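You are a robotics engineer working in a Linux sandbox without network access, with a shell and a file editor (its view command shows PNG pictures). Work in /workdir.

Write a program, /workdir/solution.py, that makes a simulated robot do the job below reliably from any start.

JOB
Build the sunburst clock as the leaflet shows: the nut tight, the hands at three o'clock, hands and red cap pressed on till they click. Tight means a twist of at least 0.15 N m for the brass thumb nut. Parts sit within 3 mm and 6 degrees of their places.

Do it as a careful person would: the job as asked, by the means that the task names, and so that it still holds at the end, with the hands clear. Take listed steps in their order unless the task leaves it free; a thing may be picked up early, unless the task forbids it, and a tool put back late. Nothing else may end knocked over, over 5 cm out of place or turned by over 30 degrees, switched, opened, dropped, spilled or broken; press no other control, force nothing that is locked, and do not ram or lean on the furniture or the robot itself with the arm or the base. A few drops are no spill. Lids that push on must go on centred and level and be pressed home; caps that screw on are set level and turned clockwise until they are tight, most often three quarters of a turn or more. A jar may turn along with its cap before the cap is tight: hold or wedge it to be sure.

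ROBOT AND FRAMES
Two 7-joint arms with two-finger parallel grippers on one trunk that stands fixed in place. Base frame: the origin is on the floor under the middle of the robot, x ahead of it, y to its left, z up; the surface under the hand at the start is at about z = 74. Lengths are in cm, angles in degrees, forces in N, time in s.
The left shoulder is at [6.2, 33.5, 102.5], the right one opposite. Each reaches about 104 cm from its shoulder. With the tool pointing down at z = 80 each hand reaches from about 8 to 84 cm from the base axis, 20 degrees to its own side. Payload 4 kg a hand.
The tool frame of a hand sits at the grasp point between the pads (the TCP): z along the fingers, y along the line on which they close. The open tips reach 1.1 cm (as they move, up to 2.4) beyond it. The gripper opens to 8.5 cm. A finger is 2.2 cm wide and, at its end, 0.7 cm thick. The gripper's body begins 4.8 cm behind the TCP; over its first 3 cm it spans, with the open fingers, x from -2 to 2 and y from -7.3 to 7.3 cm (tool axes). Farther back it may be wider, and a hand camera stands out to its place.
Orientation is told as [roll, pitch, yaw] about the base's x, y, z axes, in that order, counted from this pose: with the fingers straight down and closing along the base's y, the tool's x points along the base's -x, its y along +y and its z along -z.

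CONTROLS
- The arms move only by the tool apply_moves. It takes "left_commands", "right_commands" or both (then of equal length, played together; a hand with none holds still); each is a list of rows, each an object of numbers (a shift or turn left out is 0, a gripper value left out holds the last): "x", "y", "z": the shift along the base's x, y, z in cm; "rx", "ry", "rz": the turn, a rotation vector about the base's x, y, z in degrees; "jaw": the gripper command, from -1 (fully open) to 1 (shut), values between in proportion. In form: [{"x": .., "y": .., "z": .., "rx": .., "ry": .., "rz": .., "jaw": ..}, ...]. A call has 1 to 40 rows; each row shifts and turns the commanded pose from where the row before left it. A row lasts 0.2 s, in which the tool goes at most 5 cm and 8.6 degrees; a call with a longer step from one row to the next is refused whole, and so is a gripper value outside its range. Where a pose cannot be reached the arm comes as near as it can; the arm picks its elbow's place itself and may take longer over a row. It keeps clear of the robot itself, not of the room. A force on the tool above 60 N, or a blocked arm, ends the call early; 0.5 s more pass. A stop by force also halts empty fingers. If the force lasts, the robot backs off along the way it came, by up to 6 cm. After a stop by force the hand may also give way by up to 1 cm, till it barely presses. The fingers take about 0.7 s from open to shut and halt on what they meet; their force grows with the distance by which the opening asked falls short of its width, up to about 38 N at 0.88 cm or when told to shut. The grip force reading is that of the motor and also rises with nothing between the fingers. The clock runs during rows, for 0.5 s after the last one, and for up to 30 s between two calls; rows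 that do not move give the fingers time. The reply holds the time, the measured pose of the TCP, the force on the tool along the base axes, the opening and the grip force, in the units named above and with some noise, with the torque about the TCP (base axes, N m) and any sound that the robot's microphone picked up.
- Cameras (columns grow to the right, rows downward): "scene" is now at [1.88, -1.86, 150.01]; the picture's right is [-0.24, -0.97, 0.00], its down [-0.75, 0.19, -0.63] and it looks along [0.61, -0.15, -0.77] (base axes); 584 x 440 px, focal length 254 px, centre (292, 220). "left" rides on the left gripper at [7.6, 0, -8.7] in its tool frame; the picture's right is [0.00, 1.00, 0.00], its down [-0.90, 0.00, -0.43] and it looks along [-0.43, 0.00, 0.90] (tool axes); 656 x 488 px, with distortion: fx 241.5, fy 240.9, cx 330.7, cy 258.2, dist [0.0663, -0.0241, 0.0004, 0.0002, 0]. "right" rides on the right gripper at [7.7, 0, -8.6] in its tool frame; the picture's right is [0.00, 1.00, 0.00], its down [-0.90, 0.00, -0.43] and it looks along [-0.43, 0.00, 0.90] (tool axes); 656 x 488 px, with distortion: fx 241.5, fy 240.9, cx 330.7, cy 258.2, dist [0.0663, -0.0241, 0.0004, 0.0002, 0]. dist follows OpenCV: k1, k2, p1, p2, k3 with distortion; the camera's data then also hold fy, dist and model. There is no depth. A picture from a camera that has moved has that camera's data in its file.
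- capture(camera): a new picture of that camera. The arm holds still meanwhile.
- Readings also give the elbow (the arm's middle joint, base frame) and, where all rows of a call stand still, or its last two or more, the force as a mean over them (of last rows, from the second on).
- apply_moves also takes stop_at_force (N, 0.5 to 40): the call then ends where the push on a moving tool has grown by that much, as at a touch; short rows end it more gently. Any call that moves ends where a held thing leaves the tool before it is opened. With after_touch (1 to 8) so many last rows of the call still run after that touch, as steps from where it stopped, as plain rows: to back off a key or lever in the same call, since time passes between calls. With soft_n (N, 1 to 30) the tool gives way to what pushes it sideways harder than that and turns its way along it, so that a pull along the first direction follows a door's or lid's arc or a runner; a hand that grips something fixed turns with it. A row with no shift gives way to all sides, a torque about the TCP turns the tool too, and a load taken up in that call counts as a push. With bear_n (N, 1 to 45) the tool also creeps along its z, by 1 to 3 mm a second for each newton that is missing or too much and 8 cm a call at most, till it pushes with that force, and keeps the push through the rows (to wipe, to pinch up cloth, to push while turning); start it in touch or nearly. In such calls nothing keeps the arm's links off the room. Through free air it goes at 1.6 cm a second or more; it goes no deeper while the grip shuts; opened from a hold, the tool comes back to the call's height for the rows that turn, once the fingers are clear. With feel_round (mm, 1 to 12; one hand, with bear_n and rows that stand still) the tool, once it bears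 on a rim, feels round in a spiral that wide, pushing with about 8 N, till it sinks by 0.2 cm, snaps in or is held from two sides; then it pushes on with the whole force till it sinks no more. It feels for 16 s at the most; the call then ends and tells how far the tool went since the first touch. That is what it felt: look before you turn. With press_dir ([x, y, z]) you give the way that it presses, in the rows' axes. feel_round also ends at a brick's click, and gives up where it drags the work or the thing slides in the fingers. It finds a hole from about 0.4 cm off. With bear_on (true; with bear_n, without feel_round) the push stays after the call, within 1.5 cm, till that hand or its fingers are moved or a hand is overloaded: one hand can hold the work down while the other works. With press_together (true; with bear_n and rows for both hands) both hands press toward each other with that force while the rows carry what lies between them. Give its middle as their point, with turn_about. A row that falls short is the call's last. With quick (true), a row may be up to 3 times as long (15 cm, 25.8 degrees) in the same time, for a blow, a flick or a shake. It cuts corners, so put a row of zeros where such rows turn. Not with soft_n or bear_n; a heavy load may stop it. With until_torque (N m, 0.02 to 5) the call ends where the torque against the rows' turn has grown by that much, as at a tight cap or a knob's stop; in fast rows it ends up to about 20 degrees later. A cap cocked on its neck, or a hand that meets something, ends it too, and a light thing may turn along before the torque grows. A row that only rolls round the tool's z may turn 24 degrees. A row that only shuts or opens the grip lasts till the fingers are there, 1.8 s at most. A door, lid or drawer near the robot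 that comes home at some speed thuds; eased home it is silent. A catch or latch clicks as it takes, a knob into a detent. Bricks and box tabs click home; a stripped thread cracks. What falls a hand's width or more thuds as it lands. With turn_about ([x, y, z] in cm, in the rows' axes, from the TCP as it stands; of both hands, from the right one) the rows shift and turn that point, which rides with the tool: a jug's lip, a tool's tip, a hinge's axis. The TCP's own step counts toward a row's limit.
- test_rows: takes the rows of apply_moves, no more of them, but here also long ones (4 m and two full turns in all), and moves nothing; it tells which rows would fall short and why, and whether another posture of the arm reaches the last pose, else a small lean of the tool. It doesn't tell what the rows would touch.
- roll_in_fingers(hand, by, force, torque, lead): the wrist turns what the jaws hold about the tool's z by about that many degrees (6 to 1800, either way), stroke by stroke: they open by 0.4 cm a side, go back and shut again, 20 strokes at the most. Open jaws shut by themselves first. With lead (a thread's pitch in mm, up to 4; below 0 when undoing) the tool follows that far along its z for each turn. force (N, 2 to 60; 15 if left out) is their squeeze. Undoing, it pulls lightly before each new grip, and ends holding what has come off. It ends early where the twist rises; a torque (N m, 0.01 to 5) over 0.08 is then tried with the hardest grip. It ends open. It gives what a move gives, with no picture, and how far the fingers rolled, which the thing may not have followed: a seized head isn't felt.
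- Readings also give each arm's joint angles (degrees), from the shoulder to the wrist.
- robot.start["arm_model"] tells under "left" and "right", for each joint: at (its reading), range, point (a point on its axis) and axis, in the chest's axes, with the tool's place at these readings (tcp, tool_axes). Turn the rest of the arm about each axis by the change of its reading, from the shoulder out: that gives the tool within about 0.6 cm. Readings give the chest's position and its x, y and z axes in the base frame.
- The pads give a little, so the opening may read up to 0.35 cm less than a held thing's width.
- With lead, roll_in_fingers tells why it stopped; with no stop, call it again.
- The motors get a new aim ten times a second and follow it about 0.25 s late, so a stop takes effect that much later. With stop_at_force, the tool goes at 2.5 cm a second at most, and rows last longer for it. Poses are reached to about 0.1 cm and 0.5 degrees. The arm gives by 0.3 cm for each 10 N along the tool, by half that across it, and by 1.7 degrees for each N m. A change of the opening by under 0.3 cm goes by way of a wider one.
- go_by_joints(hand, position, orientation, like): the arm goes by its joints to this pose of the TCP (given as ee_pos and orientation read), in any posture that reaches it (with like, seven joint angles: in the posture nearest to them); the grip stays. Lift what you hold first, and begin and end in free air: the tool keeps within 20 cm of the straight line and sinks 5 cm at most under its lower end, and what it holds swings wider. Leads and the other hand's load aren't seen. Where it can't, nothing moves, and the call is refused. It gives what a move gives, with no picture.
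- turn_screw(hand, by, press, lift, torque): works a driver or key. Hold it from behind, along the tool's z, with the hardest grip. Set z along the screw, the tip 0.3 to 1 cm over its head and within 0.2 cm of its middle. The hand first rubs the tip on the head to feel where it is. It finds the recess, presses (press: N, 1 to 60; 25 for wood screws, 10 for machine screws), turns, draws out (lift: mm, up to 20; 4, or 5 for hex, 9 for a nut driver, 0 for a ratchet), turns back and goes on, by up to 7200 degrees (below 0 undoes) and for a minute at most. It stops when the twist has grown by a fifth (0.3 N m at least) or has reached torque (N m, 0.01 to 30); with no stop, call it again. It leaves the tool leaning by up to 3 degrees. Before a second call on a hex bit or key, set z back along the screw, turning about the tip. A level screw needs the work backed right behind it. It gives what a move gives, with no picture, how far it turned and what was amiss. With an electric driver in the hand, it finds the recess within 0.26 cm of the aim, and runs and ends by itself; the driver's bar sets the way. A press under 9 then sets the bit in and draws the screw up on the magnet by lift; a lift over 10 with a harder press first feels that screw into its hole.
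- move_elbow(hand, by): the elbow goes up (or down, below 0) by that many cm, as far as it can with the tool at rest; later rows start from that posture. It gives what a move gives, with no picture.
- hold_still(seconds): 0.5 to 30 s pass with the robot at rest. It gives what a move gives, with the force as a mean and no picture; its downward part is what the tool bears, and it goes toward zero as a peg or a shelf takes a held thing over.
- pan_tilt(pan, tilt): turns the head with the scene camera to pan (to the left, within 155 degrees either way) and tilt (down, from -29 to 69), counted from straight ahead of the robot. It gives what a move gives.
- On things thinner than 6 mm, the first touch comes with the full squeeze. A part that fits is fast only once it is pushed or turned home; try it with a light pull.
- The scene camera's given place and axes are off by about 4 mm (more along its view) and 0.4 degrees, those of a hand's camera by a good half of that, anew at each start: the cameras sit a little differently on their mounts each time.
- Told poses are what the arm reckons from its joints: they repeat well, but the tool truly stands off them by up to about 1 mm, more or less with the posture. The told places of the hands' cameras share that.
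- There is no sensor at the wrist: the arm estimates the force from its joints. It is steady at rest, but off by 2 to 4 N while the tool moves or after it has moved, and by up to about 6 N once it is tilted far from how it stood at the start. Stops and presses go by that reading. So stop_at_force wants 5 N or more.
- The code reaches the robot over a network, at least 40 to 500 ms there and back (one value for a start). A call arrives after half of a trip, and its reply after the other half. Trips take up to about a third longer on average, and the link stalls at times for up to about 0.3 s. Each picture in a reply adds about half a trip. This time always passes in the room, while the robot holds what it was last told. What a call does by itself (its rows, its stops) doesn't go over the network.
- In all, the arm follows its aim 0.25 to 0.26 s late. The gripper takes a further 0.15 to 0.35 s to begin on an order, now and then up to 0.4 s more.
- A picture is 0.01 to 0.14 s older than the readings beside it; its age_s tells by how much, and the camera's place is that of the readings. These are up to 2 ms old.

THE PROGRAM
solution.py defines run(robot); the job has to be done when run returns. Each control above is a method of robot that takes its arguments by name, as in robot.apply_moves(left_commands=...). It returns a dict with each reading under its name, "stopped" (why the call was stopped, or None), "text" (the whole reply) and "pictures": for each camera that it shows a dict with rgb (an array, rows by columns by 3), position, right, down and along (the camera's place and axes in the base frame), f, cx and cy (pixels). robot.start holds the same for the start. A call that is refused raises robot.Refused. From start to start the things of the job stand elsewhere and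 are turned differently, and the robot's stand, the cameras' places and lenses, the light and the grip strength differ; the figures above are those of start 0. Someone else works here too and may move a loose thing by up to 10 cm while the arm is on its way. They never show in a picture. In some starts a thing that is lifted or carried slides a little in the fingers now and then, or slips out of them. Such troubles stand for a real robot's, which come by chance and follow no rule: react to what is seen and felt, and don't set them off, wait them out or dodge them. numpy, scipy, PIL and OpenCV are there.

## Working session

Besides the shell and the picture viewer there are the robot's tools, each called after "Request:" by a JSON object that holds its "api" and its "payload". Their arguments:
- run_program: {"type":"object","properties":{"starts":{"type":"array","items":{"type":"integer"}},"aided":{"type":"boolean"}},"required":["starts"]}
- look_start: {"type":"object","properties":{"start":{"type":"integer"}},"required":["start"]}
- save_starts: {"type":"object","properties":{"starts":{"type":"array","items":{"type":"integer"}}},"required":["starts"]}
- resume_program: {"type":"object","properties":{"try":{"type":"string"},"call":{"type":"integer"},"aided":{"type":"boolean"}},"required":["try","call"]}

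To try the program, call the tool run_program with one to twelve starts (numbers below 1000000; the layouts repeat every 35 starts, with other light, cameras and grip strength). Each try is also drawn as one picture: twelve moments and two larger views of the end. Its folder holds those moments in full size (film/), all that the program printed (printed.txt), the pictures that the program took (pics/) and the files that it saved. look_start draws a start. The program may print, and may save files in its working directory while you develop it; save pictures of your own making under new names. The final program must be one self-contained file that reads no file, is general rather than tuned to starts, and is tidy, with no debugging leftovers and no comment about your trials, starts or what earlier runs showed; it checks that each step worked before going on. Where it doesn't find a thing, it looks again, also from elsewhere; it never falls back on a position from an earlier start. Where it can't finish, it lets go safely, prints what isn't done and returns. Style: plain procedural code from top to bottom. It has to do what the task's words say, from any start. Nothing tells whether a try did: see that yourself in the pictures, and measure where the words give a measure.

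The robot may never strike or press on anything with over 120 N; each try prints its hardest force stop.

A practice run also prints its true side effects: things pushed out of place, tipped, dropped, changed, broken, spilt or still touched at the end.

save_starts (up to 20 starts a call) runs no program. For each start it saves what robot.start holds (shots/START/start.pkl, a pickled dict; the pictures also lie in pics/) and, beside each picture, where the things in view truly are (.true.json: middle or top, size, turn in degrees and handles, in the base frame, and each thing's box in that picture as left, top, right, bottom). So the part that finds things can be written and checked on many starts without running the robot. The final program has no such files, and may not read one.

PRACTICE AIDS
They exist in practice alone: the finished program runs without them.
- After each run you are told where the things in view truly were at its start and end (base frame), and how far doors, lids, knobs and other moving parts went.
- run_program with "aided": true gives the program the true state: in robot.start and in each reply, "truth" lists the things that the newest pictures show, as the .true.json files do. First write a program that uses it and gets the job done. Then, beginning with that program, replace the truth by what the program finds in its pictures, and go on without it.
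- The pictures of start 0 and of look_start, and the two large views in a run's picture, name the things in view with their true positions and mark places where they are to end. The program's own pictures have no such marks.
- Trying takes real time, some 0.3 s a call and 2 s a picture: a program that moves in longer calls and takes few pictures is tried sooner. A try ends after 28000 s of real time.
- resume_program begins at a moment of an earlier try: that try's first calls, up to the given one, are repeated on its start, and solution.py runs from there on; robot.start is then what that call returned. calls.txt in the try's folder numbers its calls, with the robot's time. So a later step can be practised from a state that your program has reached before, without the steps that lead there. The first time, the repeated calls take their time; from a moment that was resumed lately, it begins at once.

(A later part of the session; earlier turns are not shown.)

View /workdir/dev/a.png

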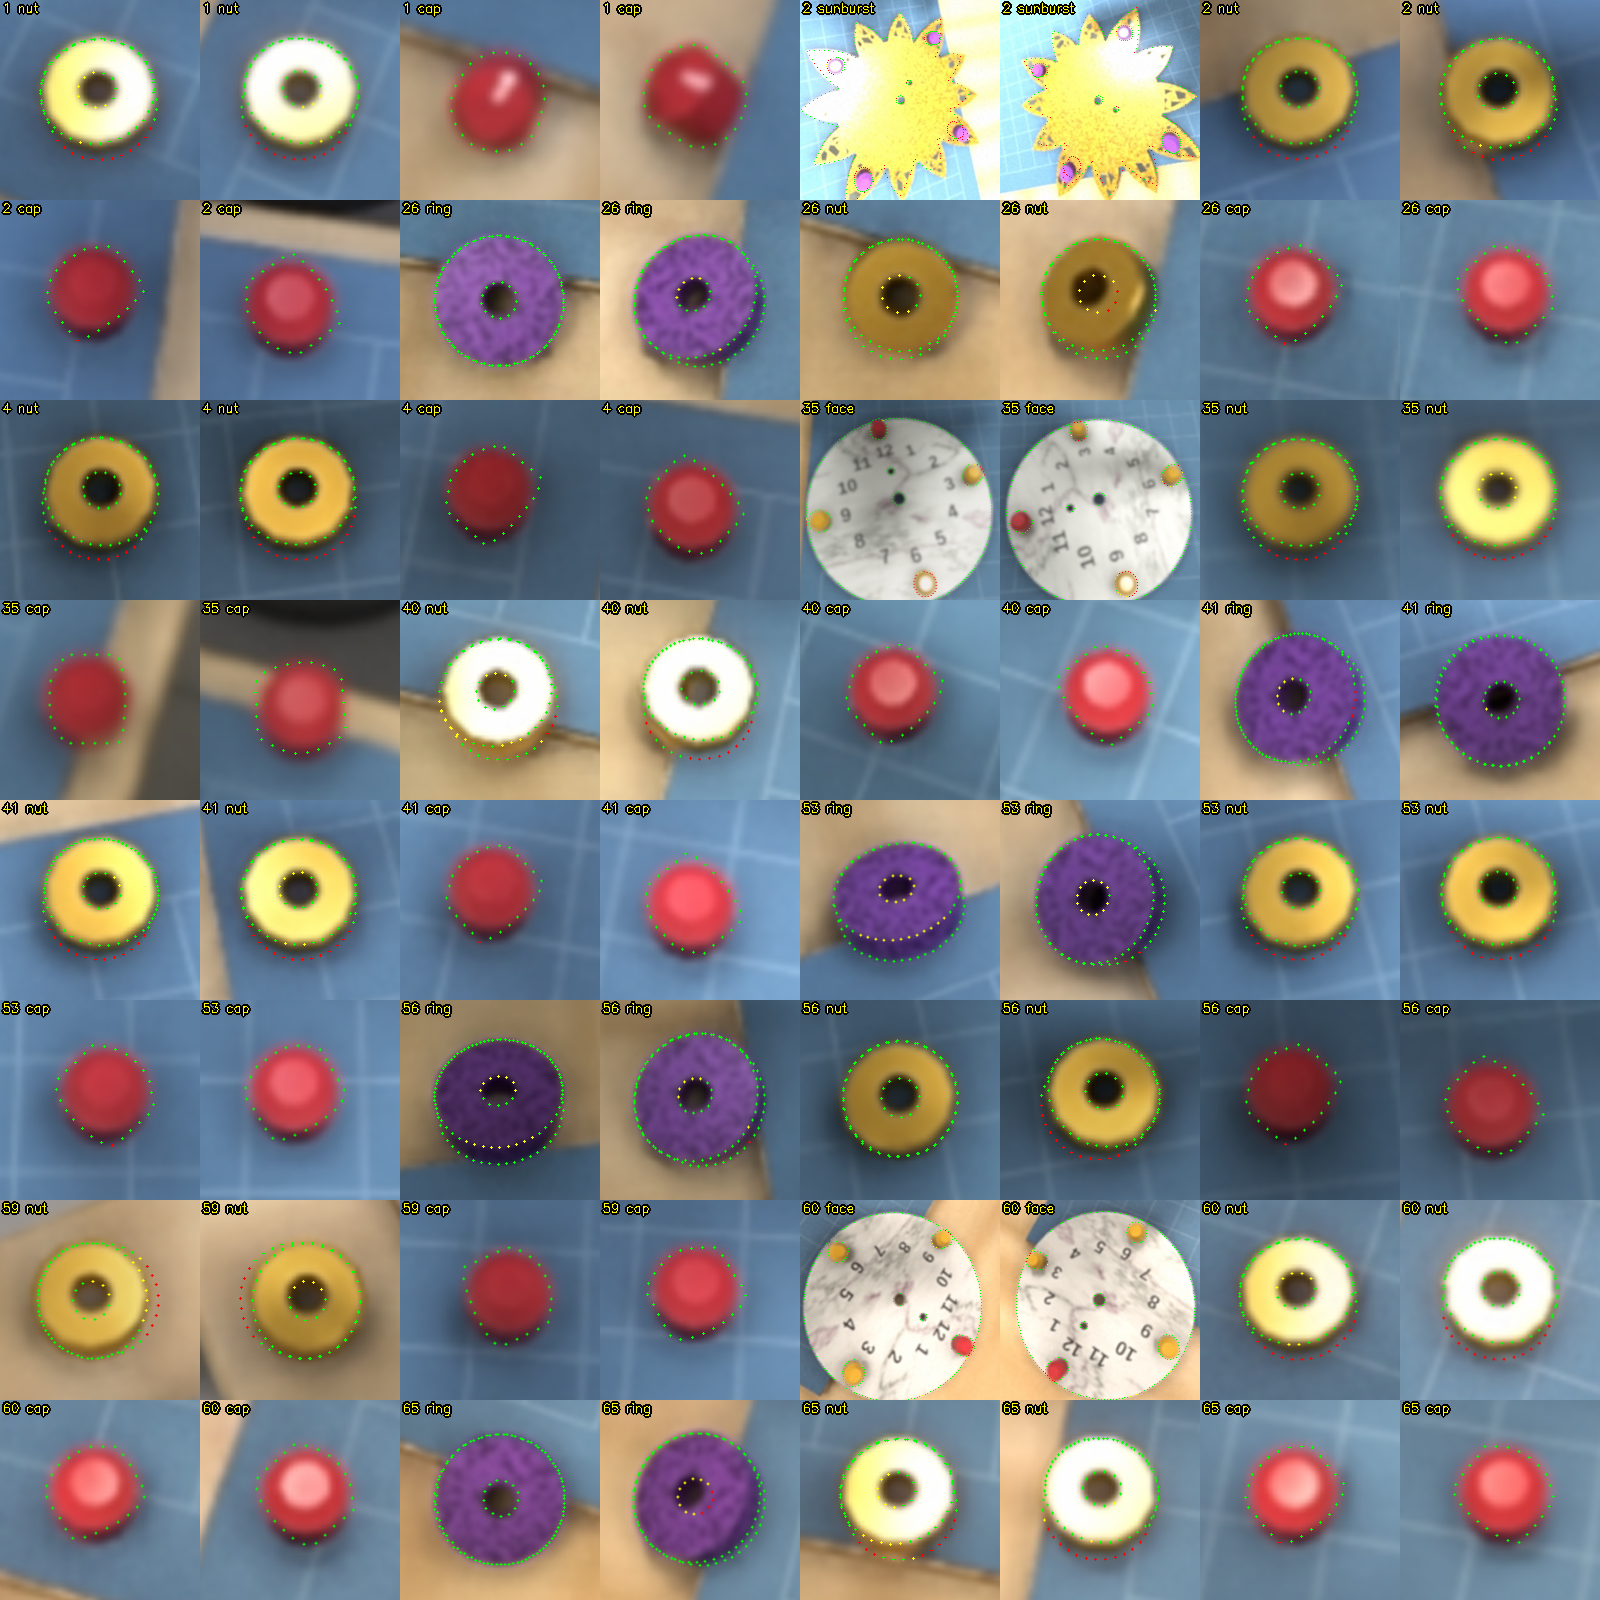

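```bash
cd /workdir; ls; ls dev dev/src runs; wc dev/src/*; cat dev/src/a_head.py
```

```text
dev
pics
runs
shots
solution.py
start0
dev:
a.png
all.py
avg.pkl
avg.py
b.png
base.py
base2.py
cache.py
cam.py
cams.pkl
col.py
collect.py
data.py
lib.py
mont.py
scenes0.png
scenes1.png
scenes2.png
src
t1.py
t2.py
t3.py
t4.py
t5.pkl
t5.py
t6.py
t7.py
t8.py
tab.py
tab.txt

dev/src:
a_head.py
b_see.py

runs:
002_start1
004_start3
005_start3
006_start3
007_start14
008_start14
009_start14
010_start14
011_start1
011_start2
011_start26
011_start4
012_start35
012_start40
012_start41
012_start53
012_start56
012_start59
012_start60
012_start65
  186   907  6996 dev/src/a_head.py
  345  2458 18022 dev/src/b_see.py
  531  3365 25018 total
"""Build the sunburst clock in the leaflet's order.

Lengths are in cm, angles in degrees. A pose is a 4x4 matrix in the robot's base frame.
The frame of a part sits under its hole, with z up and y towards twelve o'clock.
The grid printed on the project board serves to locate the hand cameras exactly.
"""
from types import SimpleNamespace

import cv2
import numpy as np
from scipy import ndimage
from scipy.optimize import least_squares
from scipy.spatial.transform import Rotation

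S = SimpleNamespace()  # what is known of the robot and the table


class Trouble(Exception):
    """A step did not work out."""


# ---------------------------------------------------------------- poses

DOWN = np.diag([-1.0, 1.0, -1.0])


def wrap(angle, middle=0.0):
    return (angle - middle + 180) % 360 - 180 + middle


def unit(v):
    return v / np.maximum(np.linalg.norm(v, axis=-1, keepdims=True), 1e-9)


def ramp(value, low, high):
    return np.clip((value - low) / (high - low), 0, 1)


def turn(vector):
    return Rotation.from_rotvec(vector, degrees=True).as_matrix()


def turn_of(axes):
    return Rotation.from_matrix(axes).as_rotvec(degrees=True)


def pose(axes, place):
    T = np.eye(4)
    T[:3, :3], T[:3, 3] = axes, place
    return T


def level_pose(x, y, z, yaw=0.0):
    return pose(turn([0, 0, yaw]), [x, y, z])


def raised(T, height):
    return level_pose(0, 0, height) @ T


def nudged(T, step, pivot):
    """T turned by step[3:] about the pivot, then shifted by step[:3]."""
    R = turn(step[3:])
    return pose(R, pivot - R @ pivot + step[:3]) @ T


def inverse(T):
    return np.linalg.inv(T)


def apply(T, points):
    return np.asarray(points, float) @ T[:3, :3].T + T[:3, 3]


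def yaw_of(T):
    return np.degrees(np.arctan2(T[1, 0] - T[0, 1], T[0, 0] + T[1, 1]))


def tilt_of(T):
    return np.degrees(np.arccos(np.clip(T[2, 2], -1, 1)))


def apart(A, B):
    """Level distance between two poses."""
    return np.linalg.norm(A[:2, 3] - B[:2, 3])


# ---------------------------------------------------------------- the kit

TABLE_TOP = 74.0
BOARD_TOP = 74.8
BOARD_HALF = np.array([42.0, 16.5])
BOARD_HUE = np.array([0.73, 1.0, 1.21])  # red, green and blue of the board in white light
GRID = np.array([0.9973, 0.9945])  # the lines lie two such units apart
CRADLE = level_pose(0, 2, 0)  # in the frame of the board, whose y points to the leaflet
SPINDLE = 6.95  # height of the shaft's tip over the board
PIN = 2.1  # the locating pin stands this far from the shaft, towards twelve
PITCH = 0.125
QUARTERS = np.array([[0, 1], [1, 0], [0, -1], [-1, 0]])


def circle(radius, z, x=0.0, y=0.0):
    a = np.radians(np.arange(0, 360, 10))
    return np.c_[x + radius * np.cos(a), y + radius * np.sin(a), np.full(len(a), z)]


def drum(radius, bottom, top, x=0.0, y=0.0):
    return np.r_[circle(radius, bottom, x, y), circle(radius, top, x, y)]


def petals():
    t = np.linspace(0, 1, 7)
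    rim = []
    for i in range(12):
        along, half = 6.4 + t * (3.4 if i % 3 else 4.6), 1.7 * (1 - t ** 1.7)
        petal = np.c_[np.r_[along, along[-2:0:-1]], np.r_[-half, half[-2:0:-1]], np.full(12, 0.5)]
        rim.append(petal @ turn([0, 0, 30 * i]).T)
    return np.vstack(rim)


def kit_part(title, colour, radius, height, seat, hole, **more):
    """A round part; the other parts add to this.

    shapes: (kind, colour, points) that outline it; marks: (colour, weight, points) that tell
    how it is turned; bumps: (x, y, radius, top) of what stands in the fingers' way;
    handles: where the fingers take it, and width: how wide it is there.
    """
    part = SimpleNamespace(title=title, colour=colour, radius=radius, height=height, seat=seat,
                           shapes=[("solid", colour, drum(radius, 0, height)),
                                   ("flat", colour, circle(radius, height))], marks=[],
                           bumps=[(0, 0, radius, height)], handles=[(0, 0, 0)], width=2 * radius,
                           span=radius, plate=False, pointer=None)
    vars(part).update(more)
    if hole:
        part.shapes.append(("hole", colour, circle(hole, height)))
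    return part


def kit_plate(title, colour, radius, seat, rim, stud_ring, stud_radius, stud_colours):
    studs = stud_ring * QUARTERS
    span = np.linalg.norm(rim[:, :2], axis=1).max()
    shapes = [("flat", colour, rim), ("hole", colour, circle(0.27, 0.5, 0, PIN))]
    shapes += [("solid", c, drum(stud_radius, 0.5, 1.5, *s)) for c, s in zip(stud_colours, studs)]
    marks = [(c, 0.25, circle(0.3, 1.2, *s)[::9]) for c, s in zip(stud_colours, studs)]
    return kit_part(title, colour, radius, 0.5, seat, 0.44, shapes=shapes, marks=marks, span=span,
                    bumps=[(0, 0, span, 0.5)] + [(*s, stud_radius, 1.7) for s in studs],
                    handles=[(*s, 0.5) for s in studs], width=2 * stud_radius, plate=True)


def kit_hand(title, seat, hole, pointer, blade):
    """blade: pairs of distance from the hole and half width."""
    R = turn([0, 0, pointer])
    along, half = np.array(blade).T
    rim = np.c_[np.r_[along, along[::-1]], np.r_[-half, half[::-1]], np.full(2 * len(along), 0.12)]
    spine = np.c_[np.linspace(1.3, along[-1] - 0.7, 8), np.zeros(8), np.full(8, 0.12)]
    around = np.r_[spine + [0, 1.1, 0], spine - [0, 1.1, 0]]
    return kit_part(title, "dark", 0.8, 0.8, seat, hole, span=along[-1], pointer=pointer,
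                    shapes=[("solid", "dark", drum(0.8, 0, 0.8)), ("open", "dark", rim @ R.T)],
                    marks=[("dark", 1, spine @ R.T), ("dark", -1, around @ R.T)],
                    bumps=[(0, 0, 0.8, 0.8)] + [(*p[:2], 0.7, 0.15) for p in spine[1::2] @ R.T])


def kit_movement():
    corners = 2.8 * np.array([[1, 1], [-1, 1], [-1, -1], [1, -1]])
    case = np.r_[np.c_[corners, np.full(4, 1.2)], np.c_[corners, np.full(4, 1.6)]]
    shapes = [("solid", "dark", case), ("solid", "brass", drum(0.385, 1.7, 4.5)),
              ("solid", "brass", drum(0.17, 5.5, 6.7))]
    return kit_part("movement", "dark", 2.8, 1.6, 0, 0, shapes=shapes, span=5.5,
                    bumps=[(0, 0, 5.3, 1.6), (0, PIN, 0.25, 3.0), (0, 0, 0.4, SPINDLE)])


PARTS = {
    "movement": kit_movement(),
    "sunburst": kit_plate("gold sunburst", "brass", 7.5, 1.6, petals(), 8.0, 0.8, ["purple"] * 4),
    "face": kit_plate("clock face", "white", 6.4, 2.1, circle(6.4, 0.5), 5.4, 0.64,
                      ["red", "gold", "gold", "gold"]),
    "ring": kit_part("purple ring", "purple", 1.6, 0.8, 2.6, 0.44),
    "nut": kit_part("thumb nut", "brass", 1.19, 0.9, 3.4, 0.4),
    "hour": kit_hand("hour hand", 4.55, 0.3, 0, [(0.9, 0.26), (1.65, 0.26), (2.27, 0.66), (3.62, 0.03)]),
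    "minute": kit_hand("minute hand", 5.45, 0.2, 90, [(0.9, 0.23), (2.4, 0.23), (3.3, 0.43), (5.27, 0.03)]),
    "cap": kit_part("red cap", "red", 0.75, 1.2, 6.33, 0,
                    shapes=[("solid", "red", np.r_[drum(0.75, 0.1, 0.97), circle(0.44, 1.2)])]),
}
ORDER = ["sunburst", "face", "ring", "nut", "hour", "minute", "cap"]
```

```bash
cd /workdir; cat dev/src/b_see.py
```

```text
# ---------------------------------------------------------------- pictures

def make_view(picture):
    u, _, v = np.linalg.svd(np.array([picture["right"], picture["down"], picture["along"]], float))
    return SimpleNamespace(camera=pose((u @ v).T, picture["position"]), tool=None, width=None,
                           focal=np.array([picture["f"], picture.get("fy", picture["f"])]),
                           centre=np.array([picture["cx"], picture["cy"]]),
                           dist=np.array(picture.get("dist", np.zeros(5)), float),
                           rgb=cv2.GaussianBlur(np.asarray(picture["rgb"], np.float32), (0, 0), 0.6))


def project(view, points):
    q = (points - view.camera[:3, 3]) @ view.camera[:3, :3]
    x, y = (np.clip(q[..., i] / np.maximum(q[..., 2], 1e-3), -1.8, 1.8) for i in (0, 1))
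    k, r2 = view.dist, x * x + y * y
    gain = 1 + r2 * (k[0] + r2 * (k[1] + r2 * k[4]))
    u = x * gain + 2 * k[2] * x * y + k[3] * (r2 + 2 * x * x)
    v = y * gain + 2 * k[3] * x * y + k[2] * (r2 + 2 * y * y)
    return np.where((r2 < 3)[..., None], np.stack([u, v], -1) * view.focal + view.centre, -1e3)


def sample(image, pixels):
    grid = pixels.reshape(len(pixels), -1, 2).astype(np.float32)
    values = cv2.remap(image, grid[..., 0], grid[..., 1], cv2.INTER_LINEAR)
    return values.reshape(pixels.shape[:-1] + image.shape[2:])


def tip_length(width):
    """How far the finger tips reach beyond the grasp point."""
    return np.interp(width, [2.1, 2.9, 4.25, 6.4, 8.5], [2.4, 2.34, 2.2, 1.77, 1.08])


def in_sight(view, points):
    """Which points are in the picture and not behind the gripper."""
    pixels = project(view, points)
    seen = ((pixels > 6) & (pixels < np.array(view.rgb.shape[1::-1]) - 7)).all(-1)
    if view.tool is not None:
        to_tool = inverse(view.tool)
        eye, q = apply(to_tool, view.camera[:3, 3]), apply(to_tool, points)
        for x in (1.2, 0.4, -0.4, -1.2):
            share = (eye[0] - x) / np.maximum(eye[0] - q[..., 0], 1e-6)
            y = np.abs(eye[1] + share * (q[..., 1] - eye[1])) - view.width / 2
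            back = tip_length(view.width) - eye[2] - share * (q[..., 2] - eye[2])
            finger = (back > -0.15) & (y > -0.12 - 0.3 * np.maximum(back - 3.5, 0)) & (y < 1.1 + 1.2 * back)
            seen &= (share >= 1) | ~(finger | (back > tip_length(view.width) + 3.2))
    return seen


def board_raster(step, half, z=0.0):
    x, y = np.meshgrid(np.arange(-half[0], half[0] + 0.01, step), np.arange(-half[1], half[1] + 0.01, step))
    return apply(S.board, np.stack([x, y, np.full_like(x, z)], -1))


def sort_colours(view):
    """Balance the picture on the board's blue and rate each pixel for the colours of the kit."""
    spots = board_raster(1.0, BOARD_HALF - 1)
    colours = sample(view.rgb, project(view, spots))[in_sight(view, spots)]
    colours = colours[colours[:, 1] > 1.08 * colours[:, 0] + 3]
    light = np.median(colours[:, 1]) if len(colours) > 20 else 150.0
    colours = colours[colours.max(1) < 245]
    gain = BOARD_HUE / np.median(colours / colours[:, 1:2], 0) if len(colours) > 20 else np.ones(3)
    burnt = ramp(view.rgb.max(2), 243, 254)
    balanced = view.rgb * (1 + (1 - burnt[..., None]) * (gain - 1))
    hue, sat, value = cv2.split(cv2.cvtColor(balanced.astype(np.float32), cv2.COLOR_RGB2HSV))
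    sat = sat * value / (value + 6)

    def near(middle, half):
        return ramp(np.abs(wrap(hue - middle)), half + 6, half - 6)

    vivid = ramp(sat * (1 + 1.2 * burnt), 0.14, 0.26)
    warm = near(45, 22)
    gold = warm * ramp(sat, 0.48, 0.62)
    white = (1 - vivid) * ramp(value / light, 0.5, 0.95)
    glare = (1 - vivid) * ramp(value / min(1.6 * light, 250), 0.8, 1)
    tones = {"blue": near(200, 35) * vivid, "gold": gold, "white": white,
             "wood": warm * vivid - gold * vivid,
             "brass": np.minimum(0.55 * warm * vivid + 0.45 * gold + glare, 1),
             "purple": near(283, 32) * ramp(sat, 0.15, 0.3),
             "red": near(355, 18) * ramp(sat, 0.2, 0.4),
             "dark": np.maximum((1 - vivid) * ramp(value / light, 1.7, 0.5), ramp(value / light, 0.3, 0.15))}
    view.tones = {colour: tone.astype(np.float32) for colour, tone in tones.items()}


# ---------------------------------------------------------------- fitting poses to pictures

def peak_of(curve, score):
    """For each row, the best index by score, and the curve's peak there to a fraction of a step."""
    rows, i = np.arange(len(curve)), score[:, 1:-1].argmax(1) + 1
    before, at, after = curve[rows, i - 1], curve[rows, i], curve[rows, i + 1]
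    return i, np.clip(0.5 * (before - after) / np.minimum(before - 2 * at + after, -1e-9), -1, 1)


def fit_pose(find_marks, T, pivot, spread, reaches):
    """Move T so that its marks fall on what the pictures show; spread tells how far it may be off.

    find_marks(T, reach) lists (view, points, normals in the picture, gaps in pixels, weights).
    """
    total, prior = np.zeros(6), np.asarray(spread, float) ** -2
    for reach in reaches:
        rows, gaps, weights = [np.zeros((0, 6))], [[]], [[]]
        for view, points, normals, gap, weight in find_marks(nudged(T, total, pivot), reach):
            pixels = project(view, points)
            slope = np.stack([((project(view, points + 0.01 * e) - pixels) * normals).sum(1) * 100
                              for e in np.eye(3)], 1)
            rows.append(np.c_[slope, np.radians(np.cross(points - pivot - total[:3], slope))])
            gaps.append(gap)
            weights.append(weight)
        J, gaps, weights = np.vstack(rows), np.concatenate(gaps), np.concatenate(weights)
        step = np.zeros(6)
        for scale in reach * np.array([1, 0.6, 0.4, 0.3, 0.3]):
            weighted = J.T * (2 * weights / (1 + ((J @ step - gaps) / scale) ** 2))
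            step = np.linalg.solve(weighted @ J + np.diag(prior), weighted @ gaps - prior * total)
        total += step
    return nudged(T, total, pivot)


def grid_marks(view, board, reach):
    """Where the board's grid lines are seen, up to reach / 10 cm from where they are expected."""
    lines = [(x, y, 1, 0) for x in range(-40, 41, 2) for y in range(-14, 15, 2)]
    lines = np.array(lines + [(x, y, 0, 1) for x in range(-39, 40, 2) for y in range(-15, 16, 2)], float)
    points = apply(board, np.c_[lines[:, :2] * GRID, np.zeros(len(lines))])
    across = lines[:, 2:] @ board[:3, :2].T
    along = np.cross(board[:3, 2], across)
    pixels = project(view, points)
    normals = unit(project(view, points + 0.1 * along) - pixels)[:, ::-1] * [1, -1]
    zoom = ((project(view, points + 0.1 * across) - pixels) * normals).sum(1) * 10
    use = in_sight(view, points) & (np.abs(zoom) > 5)
    if not use.any():
        return []
    points, across, along, normals, zoom = (a[use] for a in (points, across, along, normals, zoom))
    offsets = np.linspace(-0.92, 0.92, 47)
    patch = project(view, points[:, None, None] + across[:, None, None] * offsets[:, None, None]
                    + along[:, None, None] * np.linspace(-0.7, 0.7, 7)[:, None])
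    shade = np.log(sample(view.rgb, patch)[..., :2].sum(-1) + 5).mean(2)
    ridge = ndimage.gaussian_filter1d(shade, 1.1) - ndimage.gaussian_filter1d(shade, 4.5, mode="nearest")
    on_board = ndimage.minimum_filter1d(sample(view.tones["blue"], patch).mean(2), 11) > 0.6
    crest = ridge == ndimage.maximum_filter1d(ridge, 3)
    score = ridge * (on_board & crest & (np.abs(offsets) <= reach / 10))
    i, fraction = peak_of(ridge, score)
    return [(view, points, normals, (offsets[i] + 0.04 * fraction) * zoom, 1.0 * (score.max(1) > 0.012))]


def locate_camera(view, spread):
    """Correct the camera's pose by the grid. Returns how many pieces of line agree with it."""
    seen = fit_pose(lambda T, reach: grid_marks(view, T, reach), S.board, view.camera[:3, 3],
                    [spread] * 3 + [1.5 * spread] * 3, (7, 4, 2) if spread > 0.3 else (5, 2))
    view.camera = S.board @ inverse(seen) @ view.camera
    return sum(weight[np.abs(gap) < 0.8].sum() for *_, gap, weight in grid_marks(view, S.board, 2))


def outline(view, T, kind, points):
    """Evenly spaced points on the outline of one shape, with their outward normals in the picture."""
    points = apply(T, points)
    if kind == "solid":
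        points = points[cv2.convexHull(project(view, points).astype(np.float32), returnPoints=False).ravel()]
    points = np.r_[points, points[:1]]
    pixels = project(view, points)
    sides = np.diff(pixels, axis=0)
    outward = np.sign((pixels[:-1, 0] * sides[:, 1] - pixels[:-1, 1] * sides[:, 0]).sum())
    lengths = np.linalg.norm(sides, axis=1) + 1e-9
    ends = np.cumsum(lengths)
    total = ends[-2] if kind == "open" else ends[-1]
    count = int(np.clip(total / 2.5, 8, 200))
    at = (np.arange(count) + 0.5) * total / count
    i = np.searchsorted(ends, at)
    spaced = points[i + 1] + ((ends[i] - at) / lengths[i])[:, None] * (points[i] - points[i + 1])
    return spaced, unit(sides[i])[:, ::-1] * [1, -1] * outward * (-1 if kind == "hole" else 1)


def edge_marks(views, shapes, T, reach):
    """For each shape and view, the edges found within reach pixels of the outline."""
    marks = []
    offsets = np.arange(-np.ceil(reach) - 3, np.ceil(reach) + 3.5)
    for view in views:
        for kind, colour, points in shapes:
            if not in_sight(view, apply(T, points)).any():
                continue
            points, normals = outline(view, T, kind, points)
            use = in_sight(view, points)
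            if not use.any():
                continue
            points, normals = points[use], normals[use]
            patch = (project(view, points)[:, None, None] + normals[:, None, None] * offsets[:, None, None]
                     + (normals[:, ::-1] * [1, -1])[:, None, None] * np.array([[-1], [0], [1]]))
            rgb = sample(view.rgb, patch).mean(2)
            change = ndimage.gaussian_filter1d(rgb - 0.55 * rgb.mean(2, keepdims=True), 0.8, 1, 1, mode="nearest")
            edge = np.linalg.norm(change, axis=2) / (rgb.mean((1, 2))[:, None] + 25)
            tone = sample(view.tones[colour], patch).mean(2)
            inner, outer = np.roll(tone, 2, 1), np.roll(tone, -2, 1)
            likely = np.clip(2.5 * (inner - outer), 0, 1) * 0.7 + 0.3 * ramp(inner, 0.1, 0.5)
            crest = edge == ndimage.maximum_filter1d(edge, 3)
            weight = np.tanh(edge / 0.06) * likely * crest * (np.abs(offsets) <= reach)
            i, fraction = peak_of(edge, weight * np.exp(-0.5 * (offsets / reach) ** 2))
            marks.append((view, points, normals, offsets[i] + fraction, weight[np.arange(len(i)), i]))
    return marks


def match(name, views, T):
    """How well the part at this pose agrees with the views, from 0 to 1, in the worst of them."""
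    shapes = [shape for shape in PARTS[name].shapes if shape[0] != "hole" or not on_shaft(T)]
    scores = []
    for view in views:
        marks = edge_marks([view], shapes, T, 2)
        rated = [weight * np.exp(-0.5 * (gap / 1.2) ** 2) for *_, gap, weight in marks]
        count = sum(len(r) for r in rated)
        whole = sum(len(outline(view, T, kind, points)[0]) for kind, _, points in shapes) if count else 1
        scores.append(sum(r.sum() for r in rated) / max(count, 0.45 * whole))
    return min(scores)


def refine(name, views, T, spread, reaches=(6, 4, 3, 2, 2)):
    """Fit the part's outline to the views. Returns its pose and how well it matches."""
    part = PARTS[name]
    T = fit_pose(lambda at, reach: edge_marks(views, part.shapes, at, reach), T,
                 apply(T, [0, 0, part.height / 2]), spread, reaches)
    return T, match(name, views, T)


LYING = (1, 1, 0.001, 0.01, 0.01, 15)  # spreads for a part that lies flat at a known height
FREE = (1, 1, 0.7, 20, 20, 20)


def best_yaw(name, view, T):
    """Turn the part about its own axis so that its marks fit the picture."""
    if not PARTS[name].marks:
        return T
    yaws = np.arange(0, 360, 3)
    axes = T[:3, :3] @ turn(yaws[:, None] * [0, 0, 1])
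    score = 0
    for colour, weight, points in PARTS[name].marks:
        spots = np.einsum("nij,kj->nki", axes, points) + T[:3, 3]
        tone = sample(view.tones[colour], project(view, spots)) * in_sight(view, spots)
        score = score + weight * tone.mean(1)
    return T @ level_pose(0, 0, 0, yaws[ndimage.gaussian_filter1d(score, 1, mode="wrap").argmax()])


def quarter_turn(views, T, z, rate):
    """Turn T by quarters so that the pin's place rates best; also returns by how much it wins."""
    scores = np.zeros(4)
    for view in views:
        for i, (x, y) in enumerate(PIN * QUARTERS):
            spots = apply(T, np.stack([circle(0.1, z, x, y), circle(0.55, z, x, y)]))
            scores[i] += rate(view, project(view, spots)) * in_sight(view, spots).all() / len(views)
    return T @ level_pose(0, 0, 0, -90 * scores.argmax()), np.diff(np.sort(scores))[-1]


def hole_darkness(view, pixels):
    middle, around = sample(view.rgb[..., 0], pixels).mean(1) + 10
    return 1 - middle / around


def pin_shine(view, pixels):
    return sample(view.tones["brass"], pixels)[0].mean()


def on_shaft(T):
    return "movement" in S.where and apart(T, S.where["movement"]) < 0.6


def height_at(points, margin=0.0, skip=None):
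    """Top of the known things within the margin of these points, the leaflet included."""
    x, y, _ = np.moveaxis(apply(inverse(S.board), points), -1, 0)
    over_board = (np.abs(x) < BOARD_HALF[0] + margin) & (np.abs(y) < BOARD_HALF[1] + margin)
    top = np.maximum(np.where(over_board, BOARD_TOP, TABLE_TOP),
                     np.where(np.abs(x) < 30 + margin, TABLE_TOP + 2 * (y + margin - 19.5), 0))
    for name, T in S.where.items():
        for bump_x, bump_y, radius, height in PARTS[name].bumps if name != skip else []:
            bump = apply(T, [bump_x, bump_y, height])
            near = np.hypot(points[..., 0] - bump[0], points[..., 1] - bump[1]) < radius + margin
            top = np.maximum(top, near * (max(bump[2], T[2, 3]) + radius * np.linalg.norm(T[2, :2])))
    return top


def resting_place(name, view, point):
    """Where the part lies whose top is seen in line with this point: on the clock, board or table."""
    eye, part = view.camera[:3, 3], PARTS[name]

    def lying_at(z):
        place = eye + (point - eye) * (z + part.height - eye[2]) / (point[2] - eye[2])
        return level_pose(*place[:2], z, yaw_of(S.board))

    levels = [(part.seat, 0.6)] if "movement" in S.where else []
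    levels += [(PARTS[n].seat + 0.5, PARTS[n].span - 1) for n in ("face", "sunburst") if n in S.done and n != name]
    for height, radius in levels:
        if apart(lying_at(BOARD_TOP + height), S.where["movement"]) < radius:
            return lying_at(BOARD_TOP + height)
    over_board = (np.abs(apply(inverse(S.board), point)[:2]) < BOARD_HALF + part.radius / 2).all()
    return lying_at(BOARD_TOP if over_board else TABLE_TOP)


def detect(name, view):
    """Look for a part in the whole picture. Returns its pose, as if it lay flat, and its match."""
    part, step = PARTS[name], 0.5 if PARTS[name].radius > 2 else 0.2
    spots = board_raster(step, BOARD_HALF + [9, 5], part.height)
    seen = in_sight(view, spots) & (np.linalg.norm(spots - view.camera[:3, 3], axis=-1) < 55)
    seen = seen.astype(np.float32)
    tone = sample(view.tones[part.colour], project(view, spots)) * seen
    inner = part.span - 1 if name == "sunburst" else part.radius + 0.45
    n = int((inner + 1) / step) + 1
    radius = step * np.hypot(*np.mgrid[-n:n + 1, -n:n + 1])
    contrast = 0
    for sign, kernel in ((1, radius < part.radius), (-1, (radius > inner) & (radius < inner + 1))):
        kernel = (kernel / kernel.sum()).astype(np.float32)
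        sums = [cv2.filter2D(a, -1, kernel, borderType=cv2.BORDER_CONSTANT) for a in (tone, seen)]
        contrast = contrast + sign * sums[0] / np.maximum(sums[1], 0.7 if sign > 0 else 0.2)
    peaks = np.argwhere((contrast == ndimage.maximum_filter(contrast, n)) & (contrast > 0.12))
    peaks = sorted(peaks, key=lambda p: -contrast[tuple(p)])[:3 if part.radius > 2 else 10]
    rival = {"hour": "minute", "minute": "hour"}.get(name)
    best = None, 0.0
    for peak in peaks:
        start = resting_place(name, view, spots[tuple(peak)])
        T, score = refine(name, [view], best_yaw(name, view, start), LYING)
        score *= in_sight(view, apply(T, circle(part.radius, part.height))).mean() ** 0.5
        if not on_shaft(T) and height_at(T[:3, 3], 0.3, name) > max(T[2, 3], BOARD_TOP) + 0.3:
            score *= 0.5
        if score > best[1]:
            if not rival or refine(rival, [view], best_yaw(rival, view, start), LYING)[1] < score:
                best = T, score
    return best


def measure(name, views, sightings):
    """The part's pose from two views in which it was sighted, however it lies, and its match."""
    part = PARTS[name]
    middle = np.array([0, 0, part.height / 2])
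    eyes = [view.camera[:3, 3] for view in views]
    ways = [unit(apply(T, 1.4 * middle) - eye) for T, eye in zip(sightings, eyes)]
    across = [np.eye(3) - np.outer(way, way) for way in ways]
    centre = np.linalg.solve(sum(across), sum(a @ eye for a, eye in zip(across, eyes))) - 0.4 * middle
    level, level_score = refine(name, views, sightings[-1], LYING)
    tilts = [[0, 0, 0]]
    if not part.plate:
        tilts += [t * turn([0, 0, a])[0] for t in (30, 90) for a in range(0, 360, 60)]
    axes = [turn(tilt) @ sightings[-1][:3, :3] for tilt in tilts]
    if part.pointer is not None:
        axes.append(axes[0] @ turn(180 * turn([0, 0, part.pointer])[:, 0]))
    T, score = max((refine(name, views, pose(R, centre - R @ middle), FREE) for R in axes), key=lambda f: f[1])
    if level_score > score - 0.04 and not (part.plate and tilt_of(T) > 1.5):
        T, score = level, level_score
    if name == "sunburst":
        T, lead = quarter_turn(views, T, 0.5, hole_darkness)
        score *= lead > 0.08
    return T, score
```

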